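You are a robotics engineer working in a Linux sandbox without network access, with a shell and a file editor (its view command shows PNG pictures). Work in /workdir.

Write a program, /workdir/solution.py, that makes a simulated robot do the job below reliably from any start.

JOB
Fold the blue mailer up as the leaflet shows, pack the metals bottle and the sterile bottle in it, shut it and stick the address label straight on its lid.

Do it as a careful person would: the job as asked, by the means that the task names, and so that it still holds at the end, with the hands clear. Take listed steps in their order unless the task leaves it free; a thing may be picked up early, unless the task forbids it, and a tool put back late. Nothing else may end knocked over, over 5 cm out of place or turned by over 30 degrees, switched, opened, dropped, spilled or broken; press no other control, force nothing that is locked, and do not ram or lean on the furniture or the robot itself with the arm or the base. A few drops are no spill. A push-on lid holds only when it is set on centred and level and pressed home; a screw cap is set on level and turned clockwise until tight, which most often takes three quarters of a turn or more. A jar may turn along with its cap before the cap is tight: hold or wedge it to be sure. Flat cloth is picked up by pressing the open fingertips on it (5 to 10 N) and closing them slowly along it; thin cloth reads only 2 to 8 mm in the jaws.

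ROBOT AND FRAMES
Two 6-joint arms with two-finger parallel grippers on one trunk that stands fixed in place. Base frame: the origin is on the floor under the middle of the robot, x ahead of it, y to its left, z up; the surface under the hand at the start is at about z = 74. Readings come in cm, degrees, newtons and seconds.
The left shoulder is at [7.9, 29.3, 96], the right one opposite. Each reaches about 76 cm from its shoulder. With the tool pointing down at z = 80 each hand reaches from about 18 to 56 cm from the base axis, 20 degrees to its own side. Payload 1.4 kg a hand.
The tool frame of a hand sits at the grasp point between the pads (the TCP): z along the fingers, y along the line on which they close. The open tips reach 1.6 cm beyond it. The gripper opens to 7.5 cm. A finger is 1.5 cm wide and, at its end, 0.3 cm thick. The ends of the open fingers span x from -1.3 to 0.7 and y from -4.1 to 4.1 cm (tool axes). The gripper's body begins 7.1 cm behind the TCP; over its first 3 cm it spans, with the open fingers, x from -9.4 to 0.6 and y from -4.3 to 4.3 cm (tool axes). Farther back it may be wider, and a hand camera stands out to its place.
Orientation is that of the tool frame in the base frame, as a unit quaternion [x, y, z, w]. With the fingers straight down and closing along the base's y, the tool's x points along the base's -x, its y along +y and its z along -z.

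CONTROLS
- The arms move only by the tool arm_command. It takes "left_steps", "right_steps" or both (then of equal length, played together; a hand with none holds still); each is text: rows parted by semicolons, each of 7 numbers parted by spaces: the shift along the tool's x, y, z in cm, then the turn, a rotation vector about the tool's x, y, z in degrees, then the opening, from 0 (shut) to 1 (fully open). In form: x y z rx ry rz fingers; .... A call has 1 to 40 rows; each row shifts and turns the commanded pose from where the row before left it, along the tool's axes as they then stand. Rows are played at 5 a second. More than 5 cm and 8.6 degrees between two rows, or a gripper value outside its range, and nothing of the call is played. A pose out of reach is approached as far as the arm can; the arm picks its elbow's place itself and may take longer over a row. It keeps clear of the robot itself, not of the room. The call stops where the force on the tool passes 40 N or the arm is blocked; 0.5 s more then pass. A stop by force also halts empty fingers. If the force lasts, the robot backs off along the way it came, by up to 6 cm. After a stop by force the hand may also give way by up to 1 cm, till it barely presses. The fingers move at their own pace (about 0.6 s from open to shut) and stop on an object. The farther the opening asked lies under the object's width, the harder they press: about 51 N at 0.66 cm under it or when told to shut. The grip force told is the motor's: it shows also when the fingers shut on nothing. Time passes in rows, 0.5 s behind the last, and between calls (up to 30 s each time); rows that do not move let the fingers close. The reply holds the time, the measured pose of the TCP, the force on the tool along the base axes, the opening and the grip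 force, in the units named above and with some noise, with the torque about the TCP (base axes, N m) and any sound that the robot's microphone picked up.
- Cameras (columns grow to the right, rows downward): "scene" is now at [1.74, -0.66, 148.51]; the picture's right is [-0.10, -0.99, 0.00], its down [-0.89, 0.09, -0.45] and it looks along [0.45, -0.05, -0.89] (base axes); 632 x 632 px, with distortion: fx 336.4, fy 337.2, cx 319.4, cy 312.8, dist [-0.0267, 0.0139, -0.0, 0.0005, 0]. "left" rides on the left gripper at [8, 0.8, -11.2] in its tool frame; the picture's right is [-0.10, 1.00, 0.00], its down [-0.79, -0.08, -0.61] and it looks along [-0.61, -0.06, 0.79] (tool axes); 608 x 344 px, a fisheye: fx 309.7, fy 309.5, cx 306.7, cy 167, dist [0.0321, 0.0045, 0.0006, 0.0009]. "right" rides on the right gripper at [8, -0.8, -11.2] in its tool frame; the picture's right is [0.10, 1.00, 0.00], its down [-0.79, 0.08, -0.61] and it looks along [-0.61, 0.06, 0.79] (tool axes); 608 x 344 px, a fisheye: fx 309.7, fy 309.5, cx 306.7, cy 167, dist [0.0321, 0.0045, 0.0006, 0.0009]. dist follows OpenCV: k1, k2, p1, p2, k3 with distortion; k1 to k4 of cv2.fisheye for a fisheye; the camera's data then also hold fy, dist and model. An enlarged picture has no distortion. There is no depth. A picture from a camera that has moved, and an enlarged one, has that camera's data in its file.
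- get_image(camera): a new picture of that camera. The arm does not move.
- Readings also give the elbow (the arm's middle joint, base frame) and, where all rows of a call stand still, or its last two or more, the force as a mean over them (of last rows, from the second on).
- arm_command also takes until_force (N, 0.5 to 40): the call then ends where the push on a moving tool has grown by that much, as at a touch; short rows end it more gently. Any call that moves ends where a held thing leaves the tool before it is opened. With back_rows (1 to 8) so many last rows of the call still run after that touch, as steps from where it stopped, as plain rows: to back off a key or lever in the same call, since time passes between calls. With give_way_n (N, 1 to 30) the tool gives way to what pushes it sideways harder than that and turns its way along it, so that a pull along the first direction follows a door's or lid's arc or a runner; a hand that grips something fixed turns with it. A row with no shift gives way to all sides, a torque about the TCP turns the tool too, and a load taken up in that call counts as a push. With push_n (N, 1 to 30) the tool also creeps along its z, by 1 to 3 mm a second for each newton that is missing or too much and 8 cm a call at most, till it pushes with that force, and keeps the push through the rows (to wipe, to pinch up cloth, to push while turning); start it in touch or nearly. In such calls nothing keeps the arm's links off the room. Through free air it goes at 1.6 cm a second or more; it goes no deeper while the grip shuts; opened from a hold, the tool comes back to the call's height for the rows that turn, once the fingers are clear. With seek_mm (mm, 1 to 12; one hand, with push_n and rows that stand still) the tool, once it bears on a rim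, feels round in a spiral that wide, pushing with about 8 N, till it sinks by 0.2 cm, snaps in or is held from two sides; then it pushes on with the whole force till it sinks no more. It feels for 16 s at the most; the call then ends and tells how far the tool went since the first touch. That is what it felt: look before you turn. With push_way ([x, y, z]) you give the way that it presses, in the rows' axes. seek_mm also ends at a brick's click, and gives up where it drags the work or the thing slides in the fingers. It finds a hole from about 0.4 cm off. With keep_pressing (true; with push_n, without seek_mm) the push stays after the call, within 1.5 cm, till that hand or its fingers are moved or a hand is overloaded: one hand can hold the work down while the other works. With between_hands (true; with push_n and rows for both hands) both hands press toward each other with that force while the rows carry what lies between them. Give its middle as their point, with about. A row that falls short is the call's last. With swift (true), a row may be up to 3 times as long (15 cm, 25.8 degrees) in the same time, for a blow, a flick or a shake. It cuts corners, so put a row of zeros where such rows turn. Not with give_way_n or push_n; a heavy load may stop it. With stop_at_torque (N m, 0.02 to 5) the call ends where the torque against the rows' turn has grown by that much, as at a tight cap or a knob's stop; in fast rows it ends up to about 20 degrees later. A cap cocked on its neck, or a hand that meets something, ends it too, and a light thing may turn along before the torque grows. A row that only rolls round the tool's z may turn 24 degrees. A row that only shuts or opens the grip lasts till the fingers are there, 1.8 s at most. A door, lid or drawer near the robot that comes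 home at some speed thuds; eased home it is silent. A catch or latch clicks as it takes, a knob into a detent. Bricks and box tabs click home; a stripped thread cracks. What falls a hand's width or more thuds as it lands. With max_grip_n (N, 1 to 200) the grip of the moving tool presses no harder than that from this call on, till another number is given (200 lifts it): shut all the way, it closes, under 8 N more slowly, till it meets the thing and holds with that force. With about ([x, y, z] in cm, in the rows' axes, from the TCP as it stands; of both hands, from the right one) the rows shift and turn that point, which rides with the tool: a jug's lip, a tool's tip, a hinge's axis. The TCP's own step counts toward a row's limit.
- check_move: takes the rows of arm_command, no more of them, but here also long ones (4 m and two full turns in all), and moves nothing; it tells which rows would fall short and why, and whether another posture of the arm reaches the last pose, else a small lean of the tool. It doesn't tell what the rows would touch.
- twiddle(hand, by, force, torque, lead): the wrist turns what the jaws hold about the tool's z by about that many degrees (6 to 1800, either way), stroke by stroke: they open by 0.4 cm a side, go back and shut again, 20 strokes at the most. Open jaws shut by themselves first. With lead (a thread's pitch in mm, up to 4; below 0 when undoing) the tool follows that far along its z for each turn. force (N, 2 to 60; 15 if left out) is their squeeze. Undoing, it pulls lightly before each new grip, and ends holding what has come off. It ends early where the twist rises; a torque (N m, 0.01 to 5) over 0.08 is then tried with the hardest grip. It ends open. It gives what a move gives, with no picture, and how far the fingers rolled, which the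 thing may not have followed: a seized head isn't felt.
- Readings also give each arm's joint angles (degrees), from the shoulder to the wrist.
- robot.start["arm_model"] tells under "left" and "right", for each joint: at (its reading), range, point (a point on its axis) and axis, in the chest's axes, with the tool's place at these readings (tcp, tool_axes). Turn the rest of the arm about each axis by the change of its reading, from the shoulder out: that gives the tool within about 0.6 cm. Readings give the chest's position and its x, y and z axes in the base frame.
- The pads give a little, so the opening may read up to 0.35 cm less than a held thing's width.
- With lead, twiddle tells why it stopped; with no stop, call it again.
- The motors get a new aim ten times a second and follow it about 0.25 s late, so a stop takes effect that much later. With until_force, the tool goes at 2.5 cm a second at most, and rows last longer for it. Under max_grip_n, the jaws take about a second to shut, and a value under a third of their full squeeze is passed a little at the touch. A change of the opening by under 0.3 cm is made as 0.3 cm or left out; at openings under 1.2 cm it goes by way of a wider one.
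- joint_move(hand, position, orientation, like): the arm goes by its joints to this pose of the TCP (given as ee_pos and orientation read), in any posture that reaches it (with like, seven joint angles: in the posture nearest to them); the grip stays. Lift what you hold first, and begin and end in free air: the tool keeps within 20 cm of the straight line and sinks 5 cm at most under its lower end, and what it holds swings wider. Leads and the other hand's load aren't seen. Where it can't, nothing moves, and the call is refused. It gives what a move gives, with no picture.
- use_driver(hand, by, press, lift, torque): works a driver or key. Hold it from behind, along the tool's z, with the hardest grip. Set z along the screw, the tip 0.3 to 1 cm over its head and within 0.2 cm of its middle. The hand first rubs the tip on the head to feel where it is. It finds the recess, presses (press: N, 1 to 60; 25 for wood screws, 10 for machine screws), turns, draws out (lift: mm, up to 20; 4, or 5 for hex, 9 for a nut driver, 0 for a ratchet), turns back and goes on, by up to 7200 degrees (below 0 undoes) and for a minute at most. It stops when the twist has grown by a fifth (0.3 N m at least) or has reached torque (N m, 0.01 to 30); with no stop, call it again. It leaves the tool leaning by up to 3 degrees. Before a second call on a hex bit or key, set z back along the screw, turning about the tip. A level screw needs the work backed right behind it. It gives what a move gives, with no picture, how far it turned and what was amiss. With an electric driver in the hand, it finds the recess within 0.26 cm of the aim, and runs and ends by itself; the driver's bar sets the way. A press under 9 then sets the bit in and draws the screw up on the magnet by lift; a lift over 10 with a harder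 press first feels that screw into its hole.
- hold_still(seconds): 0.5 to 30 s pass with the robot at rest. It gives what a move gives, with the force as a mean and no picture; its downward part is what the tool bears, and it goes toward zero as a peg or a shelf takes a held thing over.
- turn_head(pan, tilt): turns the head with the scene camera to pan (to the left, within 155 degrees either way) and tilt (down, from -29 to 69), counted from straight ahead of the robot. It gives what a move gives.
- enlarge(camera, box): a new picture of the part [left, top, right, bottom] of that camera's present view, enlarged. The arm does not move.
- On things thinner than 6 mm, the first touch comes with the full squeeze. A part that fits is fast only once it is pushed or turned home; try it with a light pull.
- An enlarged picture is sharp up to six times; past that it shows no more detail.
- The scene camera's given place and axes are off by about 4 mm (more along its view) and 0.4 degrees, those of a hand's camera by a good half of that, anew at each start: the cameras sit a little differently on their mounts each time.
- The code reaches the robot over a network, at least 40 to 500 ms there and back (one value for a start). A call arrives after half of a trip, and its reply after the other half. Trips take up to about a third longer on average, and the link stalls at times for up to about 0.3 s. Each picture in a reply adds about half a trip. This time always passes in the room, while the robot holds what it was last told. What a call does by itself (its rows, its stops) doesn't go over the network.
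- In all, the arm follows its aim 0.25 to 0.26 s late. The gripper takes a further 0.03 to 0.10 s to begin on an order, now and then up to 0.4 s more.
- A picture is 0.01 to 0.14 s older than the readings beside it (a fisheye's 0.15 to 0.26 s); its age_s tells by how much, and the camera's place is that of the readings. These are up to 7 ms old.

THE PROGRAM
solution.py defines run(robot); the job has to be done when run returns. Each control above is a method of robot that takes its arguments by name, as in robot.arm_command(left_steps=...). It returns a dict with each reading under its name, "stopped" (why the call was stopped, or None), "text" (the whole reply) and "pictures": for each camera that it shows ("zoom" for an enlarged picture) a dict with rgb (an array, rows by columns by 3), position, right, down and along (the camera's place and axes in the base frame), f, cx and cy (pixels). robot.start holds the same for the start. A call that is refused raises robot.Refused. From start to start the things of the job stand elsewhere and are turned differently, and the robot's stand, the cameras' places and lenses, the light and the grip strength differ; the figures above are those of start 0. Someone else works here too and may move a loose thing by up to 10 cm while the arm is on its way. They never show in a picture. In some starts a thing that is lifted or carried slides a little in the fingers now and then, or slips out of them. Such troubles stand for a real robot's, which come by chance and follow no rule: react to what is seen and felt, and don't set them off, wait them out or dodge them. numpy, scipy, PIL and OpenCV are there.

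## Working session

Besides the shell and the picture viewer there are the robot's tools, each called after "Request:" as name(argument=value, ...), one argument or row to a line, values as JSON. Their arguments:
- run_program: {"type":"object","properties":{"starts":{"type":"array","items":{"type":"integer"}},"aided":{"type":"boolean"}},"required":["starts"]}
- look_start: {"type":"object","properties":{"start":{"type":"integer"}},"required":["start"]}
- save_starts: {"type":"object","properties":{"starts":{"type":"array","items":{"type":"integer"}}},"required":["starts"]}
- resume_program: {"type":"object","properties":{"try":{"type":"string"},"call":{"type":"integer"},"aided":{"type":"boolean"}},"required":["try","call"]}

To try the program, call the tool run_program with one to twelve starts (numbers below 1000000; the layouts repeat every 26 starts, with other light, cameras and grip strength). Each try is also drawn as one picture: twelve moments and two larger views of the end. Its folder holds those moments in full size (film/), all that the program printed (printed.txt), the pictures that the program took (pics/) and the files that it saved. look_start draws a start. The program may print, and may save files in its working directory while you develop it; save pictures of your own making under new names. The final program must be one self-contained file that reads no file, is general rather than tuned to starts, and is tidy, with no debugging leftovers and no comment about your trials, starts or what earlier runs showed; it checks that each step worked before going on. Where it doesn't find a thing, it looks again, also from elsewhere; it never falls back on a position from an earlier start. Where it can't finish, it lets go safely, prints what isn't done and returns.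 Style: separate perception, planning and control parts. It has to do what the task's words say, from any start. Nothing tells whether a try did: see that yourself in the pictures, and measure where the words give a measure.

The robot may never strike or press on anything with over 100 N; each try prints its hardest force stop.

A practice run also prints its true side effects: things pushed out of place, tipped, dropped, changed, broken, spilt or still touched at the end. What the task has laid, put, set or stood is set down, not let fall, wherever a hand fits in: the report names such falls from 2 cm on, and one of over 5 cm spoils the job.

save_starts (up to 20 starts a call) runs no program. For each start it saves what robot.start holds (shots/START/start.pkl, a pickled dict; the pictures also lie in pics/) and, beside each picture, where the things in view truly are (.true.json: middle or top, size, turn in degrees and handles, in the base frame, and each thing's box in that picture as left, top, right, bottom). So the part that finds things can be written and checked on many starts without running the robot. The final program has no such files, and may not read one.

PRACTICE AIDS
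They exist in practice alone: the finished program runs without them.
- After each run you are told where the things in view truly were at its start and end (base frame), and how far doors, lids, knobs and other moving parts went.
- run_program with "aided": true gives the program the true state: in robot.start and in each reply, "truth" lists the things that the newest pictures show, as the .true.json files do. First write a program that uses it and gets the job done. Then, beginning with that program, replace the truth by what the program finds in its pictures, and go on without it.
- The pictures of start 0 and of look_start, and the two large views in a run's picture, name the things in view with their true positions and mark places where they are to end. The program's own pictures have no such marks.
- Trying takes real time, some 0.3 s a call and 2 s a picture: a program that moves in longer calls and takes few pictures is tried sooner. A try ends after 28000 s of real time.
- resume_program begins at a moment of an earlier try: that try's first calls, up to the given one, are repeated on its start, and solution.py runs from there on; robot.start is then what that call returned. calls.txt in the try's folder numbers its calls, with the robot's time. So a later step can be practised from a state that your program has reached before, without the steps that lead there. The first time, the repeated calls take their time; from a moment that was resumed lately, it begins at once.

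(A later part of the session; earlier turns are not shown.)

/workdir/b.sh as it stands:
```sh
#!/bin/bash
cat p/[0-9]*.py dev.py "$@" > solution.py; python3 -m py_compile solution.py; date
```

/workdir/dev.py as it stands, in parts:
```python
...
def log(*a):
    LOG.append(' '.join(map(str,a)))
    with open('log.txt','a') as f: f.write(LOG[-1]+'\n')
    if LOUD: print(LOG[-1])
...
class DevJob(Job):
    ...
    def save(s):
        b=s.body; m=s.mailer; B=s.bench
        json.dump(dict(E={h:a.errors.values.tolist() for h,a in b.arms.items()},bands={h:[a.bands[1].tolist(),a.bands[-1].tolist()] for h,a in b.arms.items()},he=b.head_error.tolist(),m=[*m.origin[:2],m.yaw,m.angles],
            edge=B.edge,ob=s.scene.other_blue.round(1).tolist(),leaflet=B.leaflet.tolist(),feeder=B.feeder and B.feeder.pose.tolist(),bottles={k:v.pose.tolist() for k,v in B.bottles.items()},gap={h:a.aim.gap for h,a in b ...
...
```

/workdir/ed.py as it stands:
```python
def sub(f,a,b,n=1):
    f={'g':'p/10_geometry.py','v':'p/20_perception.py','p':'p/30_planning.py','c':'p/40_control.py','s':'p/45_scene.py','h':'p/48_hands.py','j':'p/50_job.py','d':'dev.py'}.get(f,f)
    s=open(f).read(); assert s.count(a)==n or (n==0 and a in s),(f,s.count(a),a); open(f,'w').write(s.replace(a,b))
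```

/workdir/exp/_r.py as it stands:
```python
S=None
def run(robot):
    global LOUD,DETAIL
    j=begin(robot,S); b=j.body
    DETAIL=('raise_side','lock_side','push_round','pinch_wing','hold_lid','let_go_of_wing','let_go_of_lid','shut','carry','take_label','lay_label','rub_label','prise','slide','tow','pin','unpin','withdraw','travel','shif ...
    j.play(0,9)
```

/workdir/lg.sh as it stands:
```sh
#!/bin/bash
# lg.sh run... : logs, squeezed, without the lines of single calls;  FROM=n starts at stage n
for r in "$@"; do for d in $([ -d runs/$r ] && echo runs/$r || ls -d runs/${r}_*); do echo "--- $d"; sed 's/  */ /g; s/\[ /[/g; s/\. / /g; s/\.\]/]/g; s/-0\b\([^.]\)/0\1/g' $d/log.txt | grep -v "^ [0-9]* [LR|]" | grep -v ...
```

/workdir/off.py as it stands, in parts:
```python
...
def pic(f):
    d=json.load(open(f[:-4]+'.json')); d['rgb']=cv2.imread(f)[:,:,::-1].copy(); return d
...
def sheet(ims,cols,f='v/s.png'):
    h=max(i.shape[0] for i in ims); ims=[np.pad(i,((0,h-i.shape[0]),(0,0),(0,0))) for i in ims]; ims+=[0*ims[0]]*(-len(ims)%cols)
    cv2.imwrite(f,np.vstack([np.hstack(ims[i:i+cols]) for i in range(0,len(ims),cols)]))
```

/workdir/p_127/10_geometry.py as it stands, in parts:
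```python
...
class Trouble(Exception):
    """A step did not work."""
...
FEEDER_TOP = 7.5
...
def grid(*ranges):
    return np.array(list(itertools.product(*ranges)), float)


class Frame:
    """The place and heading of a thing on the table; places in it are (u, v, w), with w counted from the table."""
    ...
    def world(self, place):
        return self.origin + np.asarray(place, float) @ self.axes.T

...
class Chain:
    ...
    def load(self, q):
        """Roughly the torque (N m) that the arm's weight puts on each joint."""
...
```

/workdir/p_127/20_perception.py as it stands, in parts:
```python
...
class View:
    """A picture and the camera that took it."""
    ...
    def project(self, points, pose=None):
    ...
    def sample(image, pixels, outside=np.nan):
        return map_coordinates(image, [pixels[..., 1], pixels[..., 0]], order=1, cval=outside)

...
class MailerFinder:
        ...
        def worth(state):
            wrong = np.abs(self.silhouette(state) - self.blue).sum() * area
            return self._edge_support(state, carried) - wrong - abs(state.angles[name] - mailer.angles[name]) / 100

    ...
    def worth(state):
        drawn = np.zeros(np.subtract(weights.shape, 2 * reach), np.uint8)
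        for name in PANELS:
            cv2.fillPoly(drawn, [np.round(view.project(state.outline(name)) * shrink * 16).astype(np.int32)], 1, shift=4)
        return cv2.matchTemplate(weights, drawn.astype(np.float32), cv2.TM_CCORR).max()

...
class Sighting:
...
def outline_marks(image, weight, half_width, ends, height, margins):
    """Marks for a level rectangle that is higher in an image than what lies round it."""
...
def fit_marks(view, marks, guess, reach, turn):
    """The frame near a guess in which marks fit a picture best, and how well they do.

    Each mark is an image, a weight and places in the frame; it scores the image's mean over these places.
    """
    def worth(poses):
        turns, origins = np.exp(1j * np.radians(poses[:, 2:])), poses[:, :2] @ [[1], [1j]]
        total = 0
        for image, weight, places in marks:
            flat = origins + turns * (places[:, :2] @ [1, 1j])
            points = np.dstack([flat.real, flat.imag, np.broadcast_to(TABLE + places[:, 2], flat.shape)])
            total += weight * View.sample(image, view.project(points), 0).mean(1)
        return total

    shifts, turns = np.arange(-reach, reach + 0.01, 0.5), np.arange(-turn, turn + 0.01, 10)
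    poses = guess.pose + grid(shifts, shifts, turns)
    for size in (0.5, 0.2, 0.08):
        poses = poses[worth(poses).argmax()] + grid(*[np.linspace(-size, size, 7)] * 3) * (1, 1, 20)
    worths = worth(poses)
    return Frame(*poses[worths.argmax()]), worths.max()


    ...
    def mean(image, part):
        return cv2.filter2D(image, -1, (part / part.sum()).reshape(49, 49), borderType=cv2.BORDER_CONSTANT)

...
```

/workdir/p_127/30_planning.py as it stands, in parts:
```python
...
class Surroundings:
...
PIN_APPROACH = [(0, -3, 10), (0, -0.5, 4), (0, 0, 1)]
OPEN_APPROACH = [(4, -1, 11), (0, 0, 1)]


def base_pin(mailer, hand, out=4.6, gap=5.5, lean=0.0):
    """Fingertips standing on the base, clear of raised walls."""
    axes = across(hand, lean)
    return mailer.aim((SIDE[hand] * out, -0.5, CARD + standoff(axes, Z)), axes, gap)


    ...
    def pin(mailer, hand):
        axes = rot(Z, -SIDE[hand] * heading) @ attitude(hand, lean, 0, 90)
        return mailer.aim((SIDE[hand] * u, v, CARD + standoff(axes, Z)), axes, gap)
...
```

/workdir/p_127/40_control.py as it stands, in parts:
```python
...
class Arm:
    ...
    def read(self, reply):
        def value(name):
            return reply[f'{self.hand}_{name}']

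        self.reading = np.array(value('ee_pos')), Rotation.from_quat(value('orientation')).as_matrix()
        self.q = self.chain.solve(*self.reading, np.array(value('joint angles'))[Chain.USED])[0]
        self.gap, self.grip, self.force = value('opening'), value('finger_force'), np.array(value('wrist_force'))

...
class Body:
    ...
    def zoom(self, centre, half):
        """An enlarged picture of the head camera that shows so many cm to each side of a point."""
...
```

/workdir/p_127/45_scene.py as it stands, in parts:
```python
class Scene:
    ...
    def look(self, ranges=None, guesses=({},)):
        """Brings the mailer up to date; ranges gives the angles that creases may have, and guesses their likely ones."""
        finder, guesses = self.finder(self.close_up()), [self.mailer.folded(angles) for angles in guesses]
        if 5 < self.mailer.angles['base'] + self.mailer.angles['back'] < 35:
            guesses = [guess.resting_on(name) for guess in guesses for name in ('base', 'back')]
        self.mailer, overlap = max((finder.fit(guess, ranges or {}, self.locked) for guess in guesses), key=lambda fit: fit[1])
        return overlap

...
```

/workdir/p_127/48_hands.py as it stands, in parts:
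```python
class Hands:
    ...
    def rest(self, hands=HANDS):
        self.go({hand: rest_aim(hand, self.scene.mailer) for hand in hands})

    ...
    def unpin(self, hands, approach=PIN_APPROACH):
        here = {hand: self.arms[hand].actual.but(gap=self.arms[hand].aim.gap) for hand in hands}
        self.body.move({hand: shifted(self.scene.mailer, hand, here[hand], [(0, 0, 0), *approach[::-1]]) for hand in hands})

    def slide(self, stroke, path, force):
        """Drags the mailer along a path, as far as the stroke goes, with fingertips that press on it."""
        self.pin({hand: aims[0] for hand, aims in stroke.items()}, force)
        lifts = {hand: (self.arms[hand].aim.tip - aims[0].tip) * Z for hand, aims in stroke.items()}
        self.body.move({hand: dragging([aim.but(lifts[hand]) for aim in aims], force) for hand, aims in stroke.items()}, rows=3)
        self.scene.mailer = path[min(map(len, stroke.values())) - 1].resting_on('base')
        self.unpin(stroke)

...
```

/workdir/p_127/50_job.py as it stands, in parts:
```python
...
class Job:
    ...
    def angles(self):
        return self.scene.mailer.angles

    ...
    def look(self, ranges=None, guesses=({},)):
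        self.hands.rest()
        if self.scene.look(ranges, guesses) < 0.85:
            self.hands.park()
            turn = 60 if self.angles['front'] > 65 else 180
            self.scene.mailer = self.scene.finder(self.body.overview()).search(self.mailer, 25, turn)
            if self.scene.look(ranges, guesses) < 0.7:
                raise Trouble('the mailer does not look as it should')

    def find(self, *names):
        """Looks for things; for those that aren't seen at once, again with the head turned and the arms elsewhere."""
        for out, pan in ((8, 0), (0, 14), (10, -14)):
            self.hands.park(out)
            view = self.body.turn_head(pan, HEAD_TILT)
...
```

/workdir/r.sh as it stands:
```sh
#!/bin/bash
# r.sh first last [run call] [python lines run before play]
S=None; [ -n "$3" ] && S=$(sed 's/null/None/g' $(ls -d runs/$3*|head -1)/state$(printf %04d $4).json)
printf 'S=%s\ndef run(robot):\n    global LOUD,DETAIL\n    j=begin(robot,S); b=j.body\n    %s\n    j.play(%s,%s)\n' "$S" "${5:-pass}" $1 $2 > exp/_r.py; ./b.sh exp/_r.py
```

```bash
cd /workdir; FROM=8 W=170 ./lg.sh 127_start117; ls runs/127_start117/pics | tail -12
```

```text
--- runs/127_start117
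== 8 shutting the lid
 side#565 lid=0(3) tuck=63(57)
 look#576 (43.8 7.8 -88)d[0.3 -0.1]0 ov0.98 lid=32? RW=100(112)
 side#579 lid=32(33) tuck=63(54)
 shut#579-605 left
 look#608 (42.2 8.7 -88)d[0.3 -0.2]0 ov0.98 lid=91(63) RW=100(92)
 side#611 lid=91(90) tuck=88(75)
 done #611 t0 cpu13
== 9 sticking the label on
 label#616 exp [42 -37 280] 7.5 seen None true [41.7, -36.9, 81.5] -80.0 0 on box [45.8 -1.8 7.5] 8
 label#617 exp [79.5 2 220 ] 7.5 seen None true [41.7, -36.9, 81.5] -80.0 0 on box [45.8 -1.8 7.5] 8
 label#618 exp [78 24.5 10 ] 7.5 seen None true [41.7, -36.9, 81.5] -80.0 0 on box [45.8 -1.8 7.5] 8
 find#618 label NOT FOUND
 label#623 exp [42 -37 280] 7.5 seen None true [41.7, -36.9, 81.5] -80.0 0 on box [45.8 -1.8 7.5] 8
 label#624 exp [32 55.5 280 ] 7.5 seen None true [41.7, -36.9, 81.5] -80.0 0 on box [45.8 -1.8 7.5] 8
 label#625 exp [39.5 58.5 270 ] 7.5 seen None true [41.7, -36.9, 81.5] -80.0 0 on box [45.8 -1.8 7.5] 8
 find#625 label NOT FOUND
 label#630 exp [42 -37 280] 7.5 seen None true [41.7, -36.9, 81.5] -80.0 0 on box [45.8 -1.8 7.5] 8
 label#631 exp [79.5 2 220 ] 7.5 seen None true [41.7, -36.9, 81.5] -80.0 0 on box [45.8 -1.8 7.5] 8
 label#632 exp [78 25 10] 7.5 seen None true [41.7, -36.9, 81.5] -80.0 0 on box [45.8 -1.8 7.5] 8
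 find#632 label NOT FOUND
GAVE UP the label is not to be seen
680_zoom.json
680_zoom.png
684_scene.json
684_scene.png
685_zoom.json
685_zoom.png
686_zoom.json
686_zoom.png
687_zoom.json
687_zoom.png
689_scene.json
689_scene.png
```

```bash
cd /workdir; ls runs/127_start117/pics | grep zoom.png | head -4;  ls runs/127_start117/pics | grep png | tail -14; python3 -c "
from PIL import Image
import glob
fs=sorted(glob.glob('runs/127_start117/pics/*zoom.png'))
a=[fs[1],fs[-9],fs[-6],fs[-3]]
print(a)
ims=[Image.open(f).resize((400,400)) for f in a]
o=Image.new('RGB',(1600,400))
for i,m in enumerate(ims): o.paste(m,(400*i,0))
o.save('v.png')"; cat off.py | head -60
```

```text
011_zoom.png
012_zoom.png
013_zoom.png
014_zoom.png
666_right.png
670_scene.png
671_zoom.png
672_zoom.png
673_zoom.png
677_scene.png
678_zoom.png
679_zoom.png
680_zoom.png
684_scene.png
685_zoom.png
686_zoom.png
687_zoom.png
689_scene.png
['runs/127_start117/pics/012_zoom.png', 'runs/127_start117/pics/671_zoom.png', 'runs/127_start117/pics/678_zoom.png', 'runs/127_start117/pics/685_zoom.png']
import glob,pickle,time
exec(''.join(open(f).read() for f in sorted(glob.glob('p/[0-9]*.py'))))
np.set_printoptions(precision=1,suppress=True,linewidth=170)
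ST=pickle.load(open('shots/20/start.pkl','rb')); CH={h:Chain(ST,h) for h in HANDS}
import json
def mtrue(s):
    T={}
    for f in glob.glob(f'shots/{s}/pics/*.true.json'):
        for t in json.load(open(f))['things']: T[t['name'][12:]]=t
    loc={'back wall':(0,7.82),'front wall':(0,-7.74),'lid':(0,15.5),'tuck flap':(0,22.86)}
    for n,g in(('left',-1),('right',1)):
        for k,(u,v) in {'back ear':(11.63,7.65),'front ear':(11.63,-7.64),'inner wall':(17.51,0),'outer wall':(12.08,0),'wall top':(14.83,0),'lid wing':(10.6,15.68)}.items(): loc[n+' '+k]=(g*u,v)
    ks=[k for k in loc if k in T and T[k]['name'].startswith('blue')]
    A=np.array([loc[k] for k in ks]); B=np.array([T[k]['centre'][:2] for k in ks]); a=(A-A.mean(0))@[1,1j]; b=(B-B.mean(0))@[1,1j]
    yaw=np.degrees(np.angle((b*a.conj()).sum())); M=rot(Z,yaw); return Mailer(*(B.mean(0)-M[:2,:2]@A.mean(0)),yaw)
def pic(f):
    d=json.load(open(f[:-4]+'.json')); d['rgb']=cv2.imread(f)[:,:,::-1].copy(); return d
def draw(v,m,pose=None,w=None):
    im=(255*(v.rgb[:,:,::-1]/255.)**.7).astype(np.uint8).copy(); r=Rim(v,m,pose)
    for p,s,c in zip(r.pixels,r.on_silhouette,r.cut): cv2.circle(im,tuple((p*16).astype(int).tolist()),16,(0,255,0) if s else (0,0,255) if c else (0,200,200),-1,cv2.LINE_AA,4)
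    return im if w is None else cv2.resize(im,(w,im.shape[0]*w//im.shape[1]),interpolation=cv2.INTER_AREA)
def sheet(ims,cols,f='v/s.png'):
    h=max(i.shape[0] for i in ims); ims=[np.pad(i,((0,h-i.shape[0]),(0,0),(0,0))) for i in ims]; ims+=[0*ims[0]]*(-len(ims)%cols)
    cv2.imwrite(f,np.vstack([np.hstack(ims[i:i+cols]) for i in range(0,len(ims),cols)]))
```

View /workdir/v.png

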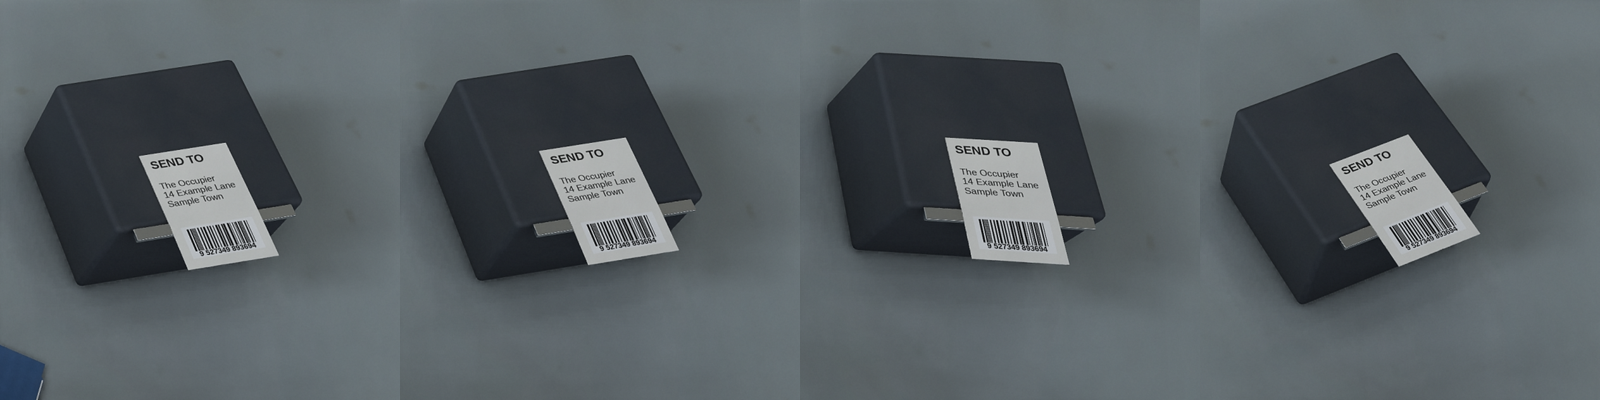

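```bash
cd /workdir; cat > t60.py <<'E'
exec(open('off.py').read())
import sys
d='runs/127_start117/'
lk=pickle.load(open(d+'look0608.pkl','rb')); he=lk['he']; print('he',he.round(2).tolist())
ims=[]
for f,h in (('012',np.zeros(6)),('671',np.zeros(6)),('671',he),('678',he),('685',he)):
    view=View(pic(d+f'pics/{f}_zoom.png'),h)
    guess=Frame(42,-37,280); height=FEEDER_TOP
    light = np.log(view.smooth[..., 0] + 8)
    marks = [(image, weight, places + height * Z) for image, weight, places in outline_marks(light, 1, 2.83, (-4.05, 4.05), 0, (0.06, 0.15, 0.4))]
    frame, w = fit_marks(view, marks, guess, 2, 20)
    inside, outside = (View.sample(light, view.project(frame.world(places)), 0) for _, _, places in marks[2::3])
    print(f,frame.pose,round(w,2),np.mean(inside-outside>0.1),(inside-outside).round(1))
    im=view.rgb[:,:,::-1].copy()
    for k,c in ((2,(0,0,255)),(5,(0,255,0))):
        for p in view.project(frame.world(marks[k][2])): cv2.circle(im,tuple(p.astype(int).tolist()),2,c,-1)
    ims.append(im[150:500,150:550])
sheet(ims[:4],4,'v.png')
E
python3 t60.py
```

```text
he [0.0, -0.06, -0.26, -0.29, -0.05, 0.03]
012 [ 42.5 -37.3 279.5] 1.03 1.0 [1.7 1.6 1.6 0.6 0.5 1.3 1.2 1.2 1.2 1.2 1.2 1.2 0.7 0.8 1.5 0.8 0.5 1.3 1.3 1.3 1.3 1.3 1.3 1.3 0.9 1.2 0.9 1.2 0.9 1.3 0.9 1.3 0.8 1.3 0.7 1.3 0.7 1.3 0.7 1.3]
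671 [ 42.5 -37.3 279.5] 1.03 1.0 [1.7 1.6 1.6 0.5 0.5 1.2 1.2 1.2 1.2 1.2 1.2 1.2 0.7 0.8 1.5 0.8 0.6 1.3 1.3 1.3 1.3 1.3 1.3 1.3 0.9 1.2 0.9 1.2 0.9 1.3 0.9 1.3 0.8 1.3 0.7 1.3 0.7 1.3 0.7 1.3]
671 [ 40.7 -37.5 279.5] 0.56 0.525 [-0.  -0.   1.7  1.6  1.6  1.5  0.5  1.2  1.2  1.2  1.2  1.2 -0.  -0.   0.7  0.8  1.   1.6  0.6  1.3  1.3  1.3  1.3  1.3 -0.   0.  -0.   0.4 -0.   0.1 -0.   0.  -0.
 -0.  -0.  -0.  -0.1 -0.  -0.  -0. ]
678 [ 41.2 -37.4 279.5] 0.66 0.625 [-0.   1.5  1.6  1.6  1.6  0.5  1.3  1.2  1.2  1.2  1.2  1.2 -0.   0.6  0.7  0.8  1.5  0.5  1.4  1.3  1.3  1.3  1.3  1.3 -0.1 -0.  -0.1  0.7 -0.1  0.  -0.1  0.5 -0.1
  0.7 -0.1  0.  -0.1 -0.  -0.1 -0. ]
685 [ 40.7 -37.5 279.5] 0.57 0.55 [-0.   0.   1.7  1.6  1.6  1.5  0.5  1.2  1.2  1.2  1.2  1.2  0.  -0.   0.7  0.8  1.2  1.6  0.6  1.3  1.3  1.3  1.3  1.3 -0.1  0.  -0.1  0.4 -0.1  0.1 -0.1 -0.  -0.1
 -0.  -0.   0.  -0.1 -0.  -0.  -0. ]
```

View /workdir/v.png

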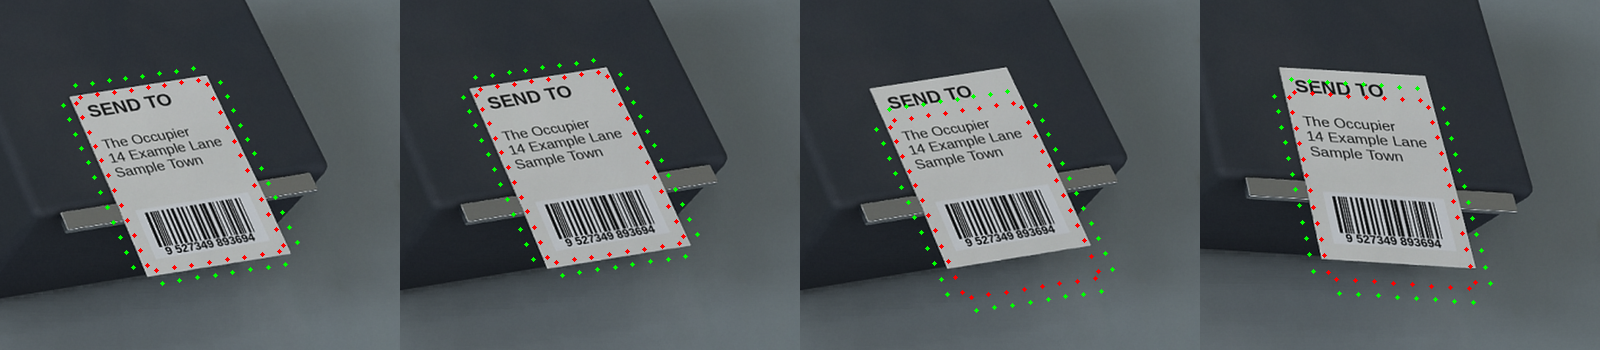

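```bash
cd /workdir; cat > e128.py <<'E'
exec(open('ed.py').read())
sub('v','''    for size in (0.5, 0.2, 0.08):
        poses = poses[worth(poses).argmax()] + grid(*[np.linspace(-size, size, 7)] * 3) * (1, 1, 20)
''','''    for size, kept in ((0.45, 16), (0.2, 3), (0.08, 1)):
        changes = grid(*[np.linspace(-size, size, 7)] * 3) * (1, 1, 20)
        poses = (poses[worth(poses).argsort()[-kept:], None] + changes).reshape(-1, 3)
''')
E
python3 e128.py; time python3 t60.py | grep -o "^[0-9]* \[[^]]*\] [0-9.]* [0-9.]*"; cat dev.py | head -120; cat ld.py
```

```text
012 [ 42.5 -37.3 279.5] 1.03 1.0
671 [ 42.5 -37.3 279.5] 1.03 1.0
671 [ 42.1 -37.2 279.5] 1.04 1.0
678 [ 42.1 -37.3 279.5] 1.04 1.0
685 [ 42.1 -37.2 279.5] 1.05 1.0


# ---- dev harness ----
import re,pickle,json,time,traceback
np.set_printoptions(precision=1,suppress=True,linewidth=190)
NAMES={'front wall':'front','back wall':'back','lid':'lid','tuck flap':'tuck'}
for _h in HANDS: NAMES|={_h+' front ear':_h+' front ear',_h+' back ear':_h+' back ear',_h+' outer wall':_h+' outer',_h+' wall top':_h+' top',_h+' inner wall':_h+' inner',_h+' lid wing':_h+' wing'}
ab=lambda k:''.join(w[0] for w in k.split()).upper() if ' ' in k else k
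LOG=[]
def log(*a):
    LOG.append(' '.join(map(str,a)))
    with open('log.txt','a') as f: f.write(LOG[-1]+'\n')
    if LOUD: print(LOG[-1])
LOUD=False; DETAIL=(); LIMIT=9999
class Limit(BaseException): pass
class DevBody(Body):
    chk=False; joints=False; snap=(); split=0; n0=0
    def __init__(s,robot,n=0):
        Body.__init__(s,robot); s.truth={}; s.n=n; s.note(robot.start)
    def note(s,r):
        for t in r.get('truth',[]): t['n']=s.n; s.truth[t['name'].replace('blue mailer ','')]=t
        T=s.truth
        if T.get('blue mailer',{}).get('n')!=s.n and all(T.get(k,{}).get('n')==s.n and T[k]['now']>80 for k in ('left wall top','right wall top')):
            l,r=(np.array(T[k]['centre']) for k in ('left wall top','right wall top')); T['blue mailer']=dict(centre=((l+r)/2).round(1).tolist(),yaw=round(np.degrees(np.arctan2(*(r-l)[1::-1]))),tilt=0,n=s.n)
    def call(s,c,**a):
        if s.n>=s.n0+LIMIT: raise Limit
        if c=='arm_command' and s.split and any(f.name in DETAIL for f in traceback.extract_stack()):
            R={k:v.split(';') for k,v in a.items() if k.endswith('steps')}; n=len(next(iter(R.values())))
            if n>s.split+2:
                r=s.call(c,**(a|{k:';'.join(v[:s.split]) for k,v in R.items()}))
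                if r['stopped']: return r
                r=s.call(c,**(a|{k:';'.join(v[s.split:]) for k,v in R.items()}))
                if r['stopped']: w=r['stopped'].split(); w[3]=str(int(w[3])+s.split); r['stopped']=' '.join(w)
                return r
        if c=='arm_command' and s.chk:
            t=s.robot.check_move(**{k:v for k,v in a.items() if k.endswith('steps')})['text']; s.n+=1
            if 'fall short' in t: log('  SHORT',s.n,re.sub(r'row [\d, ]+ \(','(',t)[:150])
        s.n+=1; r=Body.call(s,c,**a); s.note(r)
        if r.get('stopped'): log('  STOP',s.n,r['stopped'][:110])
        h=[l for l in r.get('text','').split('\n') if l.startswith('heard')]
        if h: log('  SOUND',s.n,h[0][:100])
        if c=='arm_command' and any(f.name in DETAIL for f in traceback.extract_stack()):
            s.job.note()
            for k in s.snap:
                cv2.imwrite('snap%04d_%s.png'%(s.n,k),s.robot.get_image(camera=k)['pictures'][k]['rgb'][:,:,::-1])
            s.n+=len(s.snap)
            if s.joints:
                for h,m in s.arms.items():
                    if h+'_steps' in a: log('       aim',s.job.mailer.local(m.aim.tip).round(1),'push',m.aim.push@s.job.mailer.axes,'q',m.q.round(),'lag',m.goal-m.q,'trim',m.trim,'off %.1f %.0f'%(np.linalg.norm(m.sent[0]-m.reading[0]),np.linalg.norm(rotvec_of(m.sent[1].T@m.reading[1]))),a[h+'_steps'].count(';')+1)
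        return r
    def reset(s,h):
        a=s.arms[h]; log('  RESET',s.n,h,(a.command-a.q-a.band).round(1)); Body.reset(s,h)
    def true(s):
        m=s.truth.get('blue mailer')
        return m and Mailer(*m['centre'][:2],m['yaw'],{NAMES[k]:t['now'] for k,t in s.truth.items() if k in NAMES})
_look=Scene.look
def dev_look(s,ranges=None,guesses=({},)):
    g=s.mailer; ov=_look(s,ranges,guesses); b=s.body; T=b.true(); m=s.mailer; T=T and (T.resting_on('back') if m.angles['base']>3 else T); ranges=ranges or {}
    stale={NAMES[k] for k,t in b.truth.items() if k in NAMES and t['n']!=b.n}
    pickle.dump(dict(pic={k:v for k,v in b.reply['pictures']['zoom'].items()},he=b.head_error,ob=s.other_blue,guess=(*g.origin[:2],g.yaw,g.angles),ranges=ranges,guesses=guesses,true=T and (*T.origin[:2],T.yaw,T.angles),stale=stale),open('look%04d.pkl'%b.n,'wb'))
    if T: log(' look#%d (%.1f %.1f %.0f)d%s%+.0f ov%.2f'%(b.n,*m.origin[:2],wrap(m.yaw),(m.origin-T.origin)[:2].round(1),wrap(m.yaw-T.yaw),ov),' '.join('%s=%.0f%s%s'%(ab(k),T.angles[k],'?'*(k in stale),'(%.0f)'%m.angles[k] if abs(m.angles[k]-T.angles[k])>4 else '') for k in PANELS if abs(m.angles[k]-T.angles[k])>8 and k not in stale or (k in ranges and max(abs(T.angles[k]),abs(m.angles[k]))>1.5)))
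    else: log(' look#%d (%.1f %.1f %.0f) ov%.2f'%(b.n,*m.origin[:2],wrap(m.yaw),ov),' '.join('%s=%.0f'%(ab(k),m.angles[k]) for k in ranges))
    b.job.save(); return ov
Scene.look=dev_look
_stray=MailerFinder.stray
def dev_stray(s,m):
    r=_stray(s,m)
    if r>.03: log('  stray %.2f'%r)
    return r
MailerFinder.stray=dev_stray
_find=Scene.find
def dev_find(s,view,name):
    ok=_find(s,view,name)
    if name!='mailer':
        f=s.bench.feeder if name=='label' else s.bench.bottles.get(name); t=s.body.truth.get('address label' if name=='label' else name)
        log(' find#%d'%s.body.n,name[:7],f.pose.round() if ok else 'NOT FOUND',*(('d',f.origin[:2]-t['centre'][:2],round(wrap(f.yaw-t['yaw']))) if ok and t else ()))
        s.body.job.save()
    return ok
Scene.find=dev_find
_near=Scene.label_near
def dev_near(s,g,h,slope=0.):
    f=_near(s,g,h,slope); t=s.body.truth.get('address label'); T=s.body.true()
    log(' label#%d'%s.body.n,'exp',g.pose,round(h,1),'seen',f and f.pose,*(('true',t['centre'],t['yaw'],t.get('tilt'),'?'*(t['n']!=s.body.n),'on box',T.local(t['centre']),round(wrap(t['yaw']-T.yaw))) if t and T else ())); return f
Scene.label_near=dev_near
_side=Hands.look_from_side
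def dev_side(s):
    _side(s); b=s.body; m=s.scene.mailer; T=b.truth
    pickle.dump(dict(pic=b.reply['pictures'],m=(*m.pose,m.angles)),open('side%04d.pkl'%b.n,'wb'))
    log(' side#%d'%b.n,*['%s=%s%s(%.0f)'%(ab(NAMES[k]),round(T[k]['now']) if k in T else '-','?'*(T.get(k,{}).get('n')!=b.n),m.angles[NAMES[k]]) for k in ('lid','tuck flap')]); b.job.save()
Hands.look_from_side=dev_side
def _traced(cls,name,show):
    f=getattr(cls,name)
    def g(s,*a,**k):
        n=s.body.n
        try: r=f(s,*a,**k)
        except Trouble as e: log('  !%s#%d-%d: %s'%(name,n,s.body.n,str(e)[:80])); raise
        if show: log(' %s#%d-%d'%(name,n,s.body.n),show(s,r,*a))
        return r
    setattr(cls,name,g)
for _n,_f in dict(calibrate=lambda s,r,h:'%s %.2f %s %s'%(h,r,s.arms[h].errors.offset,s.arms[h].errors.base),slide=lambda s,r,st,p,f:'%d/%d -> %s'%(len(next(iter(st.values()))),len(p),s.scene.mailer.pose.round()),
    shift=lambda s,r,p:'-> %s'%p[-1].pose.round(),tow=lambda s,r,h,p:'%s -> %s'%(h,p[-1].pose.round()),prise=lambda s,r,p,t:'%s %d'%(p.hand,t),push_round=lambda s,r,f,h,e=0:'%s %s %.1f'%(h,f.panel,e),raise_side=None,lock_side=lambda s,r,w,c:'%s clicks %d'%(w.hand,s.body.clicks),
    carry=lambda s,r,n,p:'%s %s %s -> %s'%(n[:7],p.hand,p.grip,p.goal.pose.round()),shut=lambda s,r,h:h,pin=None,pinch_wing=lambda s,r,h:'%s %.2f/%.0f'%(h,s.arms[h].gap,s.arms[h].grip),hold_lid=lambda s,r,h:'%s %.2f/%.0f'%(h,s.arms[h].gap,s.arms[h].grip),let_go_of_lid=lambda s,r,h:h,take_label=lambda s,r,g:(g.heading,g.pitch),lay_label=None,touch_off=None).items(): _traced(Hands,_n,_f)
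for _n in ('set_aside','make_room'): _traced(Job,_n,None)
_route=Surroundings.route
def dev_route(s,a,b,wanted=2.5):
    r,lack=_route(s,a,b,wanted); c=s.clearance(b)
    if lack>.3 or c<.3: log('  LACK',s.hand,round(lack,1),b.tip.round(),round(s.clearance(a),1),round(c,1))
    return r,lack
Surroundings.route=dev_route
class DevJob(Job):
    on=()
    def __init__(s,b): Job.__init__(s,b); b.job=s
    def save(s):
        b=s.body; m=s.mailer; B=s.bench
        json.dump(dict(E={h:a.errors.values.tolist() for h,a in b.arms.items()},bands={h:[a.bands[1].tolist(),a.bands[-1].tolist()] for h,a in b.arms.items()},he=b.head_error.tolist(),m=[*m.origin[:2],m.yaw,m.angles],
            edge=B.edge,ob=s.scene.other_blue.round(1).tolist(),leaflet=B.leaflet.tolist(),feeder=B.feeder and B.feeder.pose.tolist(),bottles={k:v.pose.tolist() for k,v in B.bottles.items()},gap={h:a.aim.gap for h,a in b.arms.items()},n=b.n),open('state%04d.json'%b.n,'w'),default=float)
    def load(s,S):
        b=s.body; B=s.bench; b.head_error=np.array(S['he']); s.scene.mailer=Mailer(*S['m'])
        for h in HANDS:
            if s.angles[h+' outer']>80:
exec(open('off.py').read())
def load(run,n):
    S=json.load(open(f'runs/{run}/state{n:04d}.json')); b=Bench(); b.edge=S['edge']; b.leaflet=np.array(S['leaflet']); b.feeder=Frame(*S['feeder'])
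    b.bottles={k:Frame(*v) for k,v in S['bottles'].items()}
    m=Mailer(*S['m'][:3]); m=m.folded(S['m'][3]); return m,b
real	0m1.394s
user	0m1.903s
sys	0m0.124s
```

```bash
cd /workdir; cat > e128.py <<'E'
exec(open('ed.py').read())
sub('s',"if 5 < self.mailer.angles['base'] + self.mailer.angles['back'] < 35:","if 5 < self.mailer.angles['base'] + self.mailer.angles['back'] < 65:")
sub('p',"OPEN_APPROACH = [(4, -1, 11), (0, 0, 1)]\n","OPEN_APPROACH = [(4, -1, 11), (0, 0, 1)]\nTIPPED_APPROACH = [(0, 2.5, 15), (0, 2.2, 5), (0, 0.7, 2.5), (0, 0, 1)]\n")
sub('h','''    def slide(self, stroke''','''    def set_level(self):
        """Presses the base down again when the blank has tipped onto its back wall."""
        mailer = self.scene.mailer
        hand = 'left' if mailer.origin[1] > 0 else 'right'
        self.pin({hand: base_pin(mailer, hand, 0, 2)}, 6, TIPPED_APPROACH)
        self.unpin([hand])

    def slide(self, stroke''')
sub('j','''                raise Trouble('the mailer does not look as it should')
''','''                raise Trouble('the mailer does not look as it should')
        if self.angles['base'] > 30:
            self.hands.set_level()
            self.hands.rest()
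            self.scene.look(ranges, guesses)
''')
E
python3 e128.py; sed -n 120,175p dev.py; cat m.py full.sh
```

```text
            if s.angles[h+' outer']>80:
                L=['front','back']+[h+' '+k for k in ('outer','top','inner','front ear','back ear')]; s.expect(dict.fromkeys(L,90)); s.scene.locked|=set(L)
        B.edge=S['edge']; B.leaflet=np.reshape(S['leaflet'],(-1,3)); B.feeder=S['feeder'] and Frame(*S['feeder']); B.bottles={k:Frame(*v) for k,v in S['bottles'].items()}
        for h,a in b.arms.items(): a.believe(Errors(S['E'][h])); a.bands={1:np.array(S['bands'][h][0]),-1:np.array(S['bands'][h][1])}; Body.reset(b,h)
        v=b.turn_head(0,62); s.scene.other_blue=np.reshape(S['ob'],(-1,3)) if 'ob' in S else find_leaflet(View(b.head_picture))[1]
    def note(s,t=''):
        m=s.mailer; b=s.body; T=b.true(); st=[f.name for f in traceback.extract_stack() if f.name in DETAIL]
        log('   %d'%b.n,t,*['%s%s%.1f/%.0f <%.0f F%s'%(h[0].upper(),m.local(a.actual.tip).round(1),a.gap,a.grip,np.degrees(np.arctan2(-SIDE[h]*(a.actual.axes[:,2]@m.axes[:,0]),-a.actual.axes[2,2])),(a.force@m.axes).round(0)) for h,a in b.arms.items() if a.actual.tip[2]<90 or (a.actual.tip[2]<99 and abs(m.local(a.actual.tip)[0])<12)],
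            *(['|',m.local(T.origin)[:2].round(1),round(wrap(T.yaw-m.yaw)),*['%s=%.0f%s'%(ab(NAMES[k]),t['now'],'?'*(t['n']!=b.n)) for k,t in sorted(b.truth.items()) if k in NAMES and abs(t['now'])>1.5 and any(o in NAMES[k] for o in s.on)]] if T else []))
    def play(s,first=0,last=99):
        for i,(name,step) in enumerate(s.steps().items()):
            if first<=i<=last:
                t0=time.process_time(); n=s.body.n; log('==',i,name)
                try: step()
                except Trouble as e: print('GAVE UP',i,name,'#%d'%s.body.n,e); log('GAVE UP',e); s.hands.withdraw(); break
                except Exception: print(traceback.format_exc()[-900:]); break
                s.save(); log('   done #%d t%.0f cpu%.0f'%(s.body.n,s.body.reply.get('time',0),time.process_time()-t0))
        else: print('THROUGH #%d'%s.body.n)
def begin(robot,S=None):
    j=DevJob(DevBody(robot,S['n'] if S else 0))
    if S: j.load(S)
    return j
#!/usr/bin/env python3
# m.py 'run:call:first:last[:python]' ...   one solution.py for several resume points, told apart by the robot's time
import sys,glob,json,re,subprocess
out='SPECS=[]\n'
for i,spec in enumerate(sys.argv[1:]):
    run,call,first,last,*code=spec.split(':',4); call=int(call)
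    d=sorted(glob.glob(f'runs/{run}')+glob.glob(f'runs/{run}_*'))[0]
    S=json.load(open(f'{d}/state{call:04d}.json'))
    t=[float(l.split()[1]) for l in open(d+'/calls.txt') if l.split()[0]==str(call)][0]
    out+=f'def spec{i}(j,b):\n    global LOUD,DETAIL,LIMIT\n    {(code or ["pass"])[0]}\n    j.play({first},{last})\nSPECS.append(({t},{S!r},spec{i}))\n'
out+='''def run(robot):
    t,S,f=min(SPECS,key=lambda s:abs(s[0]-robot.start['time']))
    j=begin(robot,S); j.body.n0=j.body.n
    try: f(j,j.body)
    except Limit: print('LIMIT #%d'%j.body.n)
'''
open('exp/_r.py','w').write(out); subprocess.run(['./b.sh','exp/_r.py'])
#!/bin/bash
./r.sh 0 9 "" "" "DETAIL=('raise_side','lock_side','push_round','pinch_wing','hold_lid','let_go_of_wing','let_go_of_lid','shut','carry','take_label','lay_label','rub_label','prise','slide','tow','pin','unpin','withdraw','travel','shift','bend_lid'); j.on=('',); b.joints=True"
```

```bash
cd /workdir; ./m.py "127_start107:214:3:3:DETAIL=('slide','set_level'); j.on=('back','base'); b.joints=True; b.split=3; LIMIT=75" "127_start118:233:3:3:DETAIL=('slide','set_level'); j.on=('back','base'); b.joints=True; b.split=3; LIMIT=75"; ls runs | tail -3; head -3 runs/127_start107/printed.txt
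```

```text
127_start114
127_start117
127_start118
GAVE UP 3 raising the front and back walls #236 the mailer does not look as it should
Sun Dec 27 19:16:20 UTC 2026
```

Request:
resume_program(
  try="127_start107",
  call=214,
  aided=true,
)

```text
start 107: the program ran to its end; ended at 600 s after 79 calls; force stops 0; side effects: kit mailer is still touched; picture: runs/128_start107/film.png
truly, at the start (base frame, cm): blue mailer middle [46.2, -5.0, 74.1], turned 95.0 degrees; metals bottle middle [33.2, 21.1, 75.7], turned -41.0 degrees; blue mailer inside top [45.8, -5.0, 74.2], turned 95.0 degrees; sterile bottle middle [43.4, 32.2, 75.7], turned 148.0 degrees; address label middle [32.9, -32.7, 81.5], turned -109.0 degrees; blue mailer right lid wing middle [29.7, 4.2, 74.1], turned to 0.0 degrees (shut 90.0, open 0.0); blue mailer left lid wing middle [31.5, -16.9, 74.1], turned to 0.0 degrees (shut 90.0, open 0.0); blue mailer right back ear middle [37.6, 6.0, 74.1], turned to 0.0 degrees (shut 90.0, open 0.0); blue mailer lid middle [30.8, -6.3, 74.1], turned to -0.0 degrees (shut 90.0, open 0.0); blue mailer left back ear middle [39.6, -17.2, 74.1], turned to 0.0 degrees (shut 90.0, open 0.0); blue mailer tuck flap middle [23.5, -6.9, 74.1], turned to -0.0 degrees (shut 90.0, open 0.0); blue mailer back wall middle [38.5, -5.6, 74.1], turned to -0.0 degrees (shut 90.0, open 0.0); label feeder middle [37.0, -34.1, 77.7], turned -109.0 degrees; blue mailer right wall top middle [45.0, 9.8, 74.1], turned to 0.0 degrees (shut 90.0, open 0.0); blue mailer right inner wall middle [44.7, 12.5, 74.1], turned to 0.0 degrees (shut 90.0, open 0.0); blue mailer left outer wall middle [47.3, -17.0, 74.1], turned to 0.0 degrees (shut 90.0, open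 0.0)
truly, at the end (base frame, cm): blue mailer middle [37.7, -5.0, 74.1], turned -98.0 degrees; metals bottle middle [44.6, 51.7, 75.7], turned -90.0 degrees; blue mailer inside top [38.1, -5.1, 74.2], turned -98.0 degrees; sterile bottle middle [43.4, 32.2, 75.7], turned 148.0 degrees; address label middle [32.9, -32.7, 81.5], turned -109.0 degrees; blue mailer back wall middle [44.7, -6.0, 76.0], turned to 47.6 degrees (shut 90.0, open 0.0); blue mailer right outer wall middle [36.1, -17.0, 74.1], turned to 0.4 degrees (shut 90.0, open 0.0); blue mailer right back ear middle [43.0, -17.5, 75.8], turned to 0.2 degrees (shut 90.0, open 0.0); blue mailer front wall middle [30.8, -4.0, 75.9], turned to 45.4 degrees (shut 90.0, open 0.0); blue mailer right wall top middle [35.7, -19.7, 74.1], turned to 0.5 degrees (shut 90.0, open 0.0); blue mailer right front ear middle [29.3, -15.6, 75.8], turned to 0.3 degrees (shut 90.0, open 0.0); blue mailer left front ear middle [32.5, 7.5, 75.8], turned to 1.0 degrees (shut 90.0, open 0.0); blue mailer lid middle [49.8, -6.7, 81.6], turned to -0.1 degrees (shut 90.0, open 0.0); blue mailer right lid wing middle [48.5, -17.2, 81.8], turned to 0.3 degrees (shut 90.0, open 0.0); blue mailer right inner wall middle [35.3, -22.4, 74.2], turned to -0.0 degrees (shut 90.0, open 0.0); blue mailer left outer wall middle [39.4, 7.0, 74.1], turned to 0.5 degrees (shut 90.0, open 0.0)
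truly, parts that move: blue mailer right lid wing turns from 90 (shut) to 0 (open) degrees: 0 at the start, 0 to 0.4 on the way, 0.3 at the end; blue mailer left lid wing turns from 90 (shut) to 0 (open) degrees: 0 at the start, 0 to 41.2 on the way, 19.4 at the end; blue mailer right back ear turns from 90 (shut) to 0 (open) degrees: 0 at the start, 0 to 0.3 on the way, 0.2 at the end; blue mailer lid turns from 90 (shut) to 0 (open) degrees: -0 at the start, -6.1 to 7.6 on the way, -0.1 at the end; blue mailer left back ear turns from 90 (shut) to 0 (open) degrees: 0 at the start, -0.1 to 55.2 on the way, 21.7 at the end; blue mailer tuck flap turns from 90 (shut) to 0 (open) degrees: -0 at the start, -0 to 0.3 on the way, 0.2 at the end; blue mailer back wall turns from 90 (shut) to 0 (open) degrees: -0 at the start, -0.1 to 104.4 on the way, 47.6 at the end; blue mailer right wall top turns from 90 (shut) to 0 (open) degrees: 0 at the start, 0 to 0.7 on the way, 0.5 at the end
LIMIT #293
```

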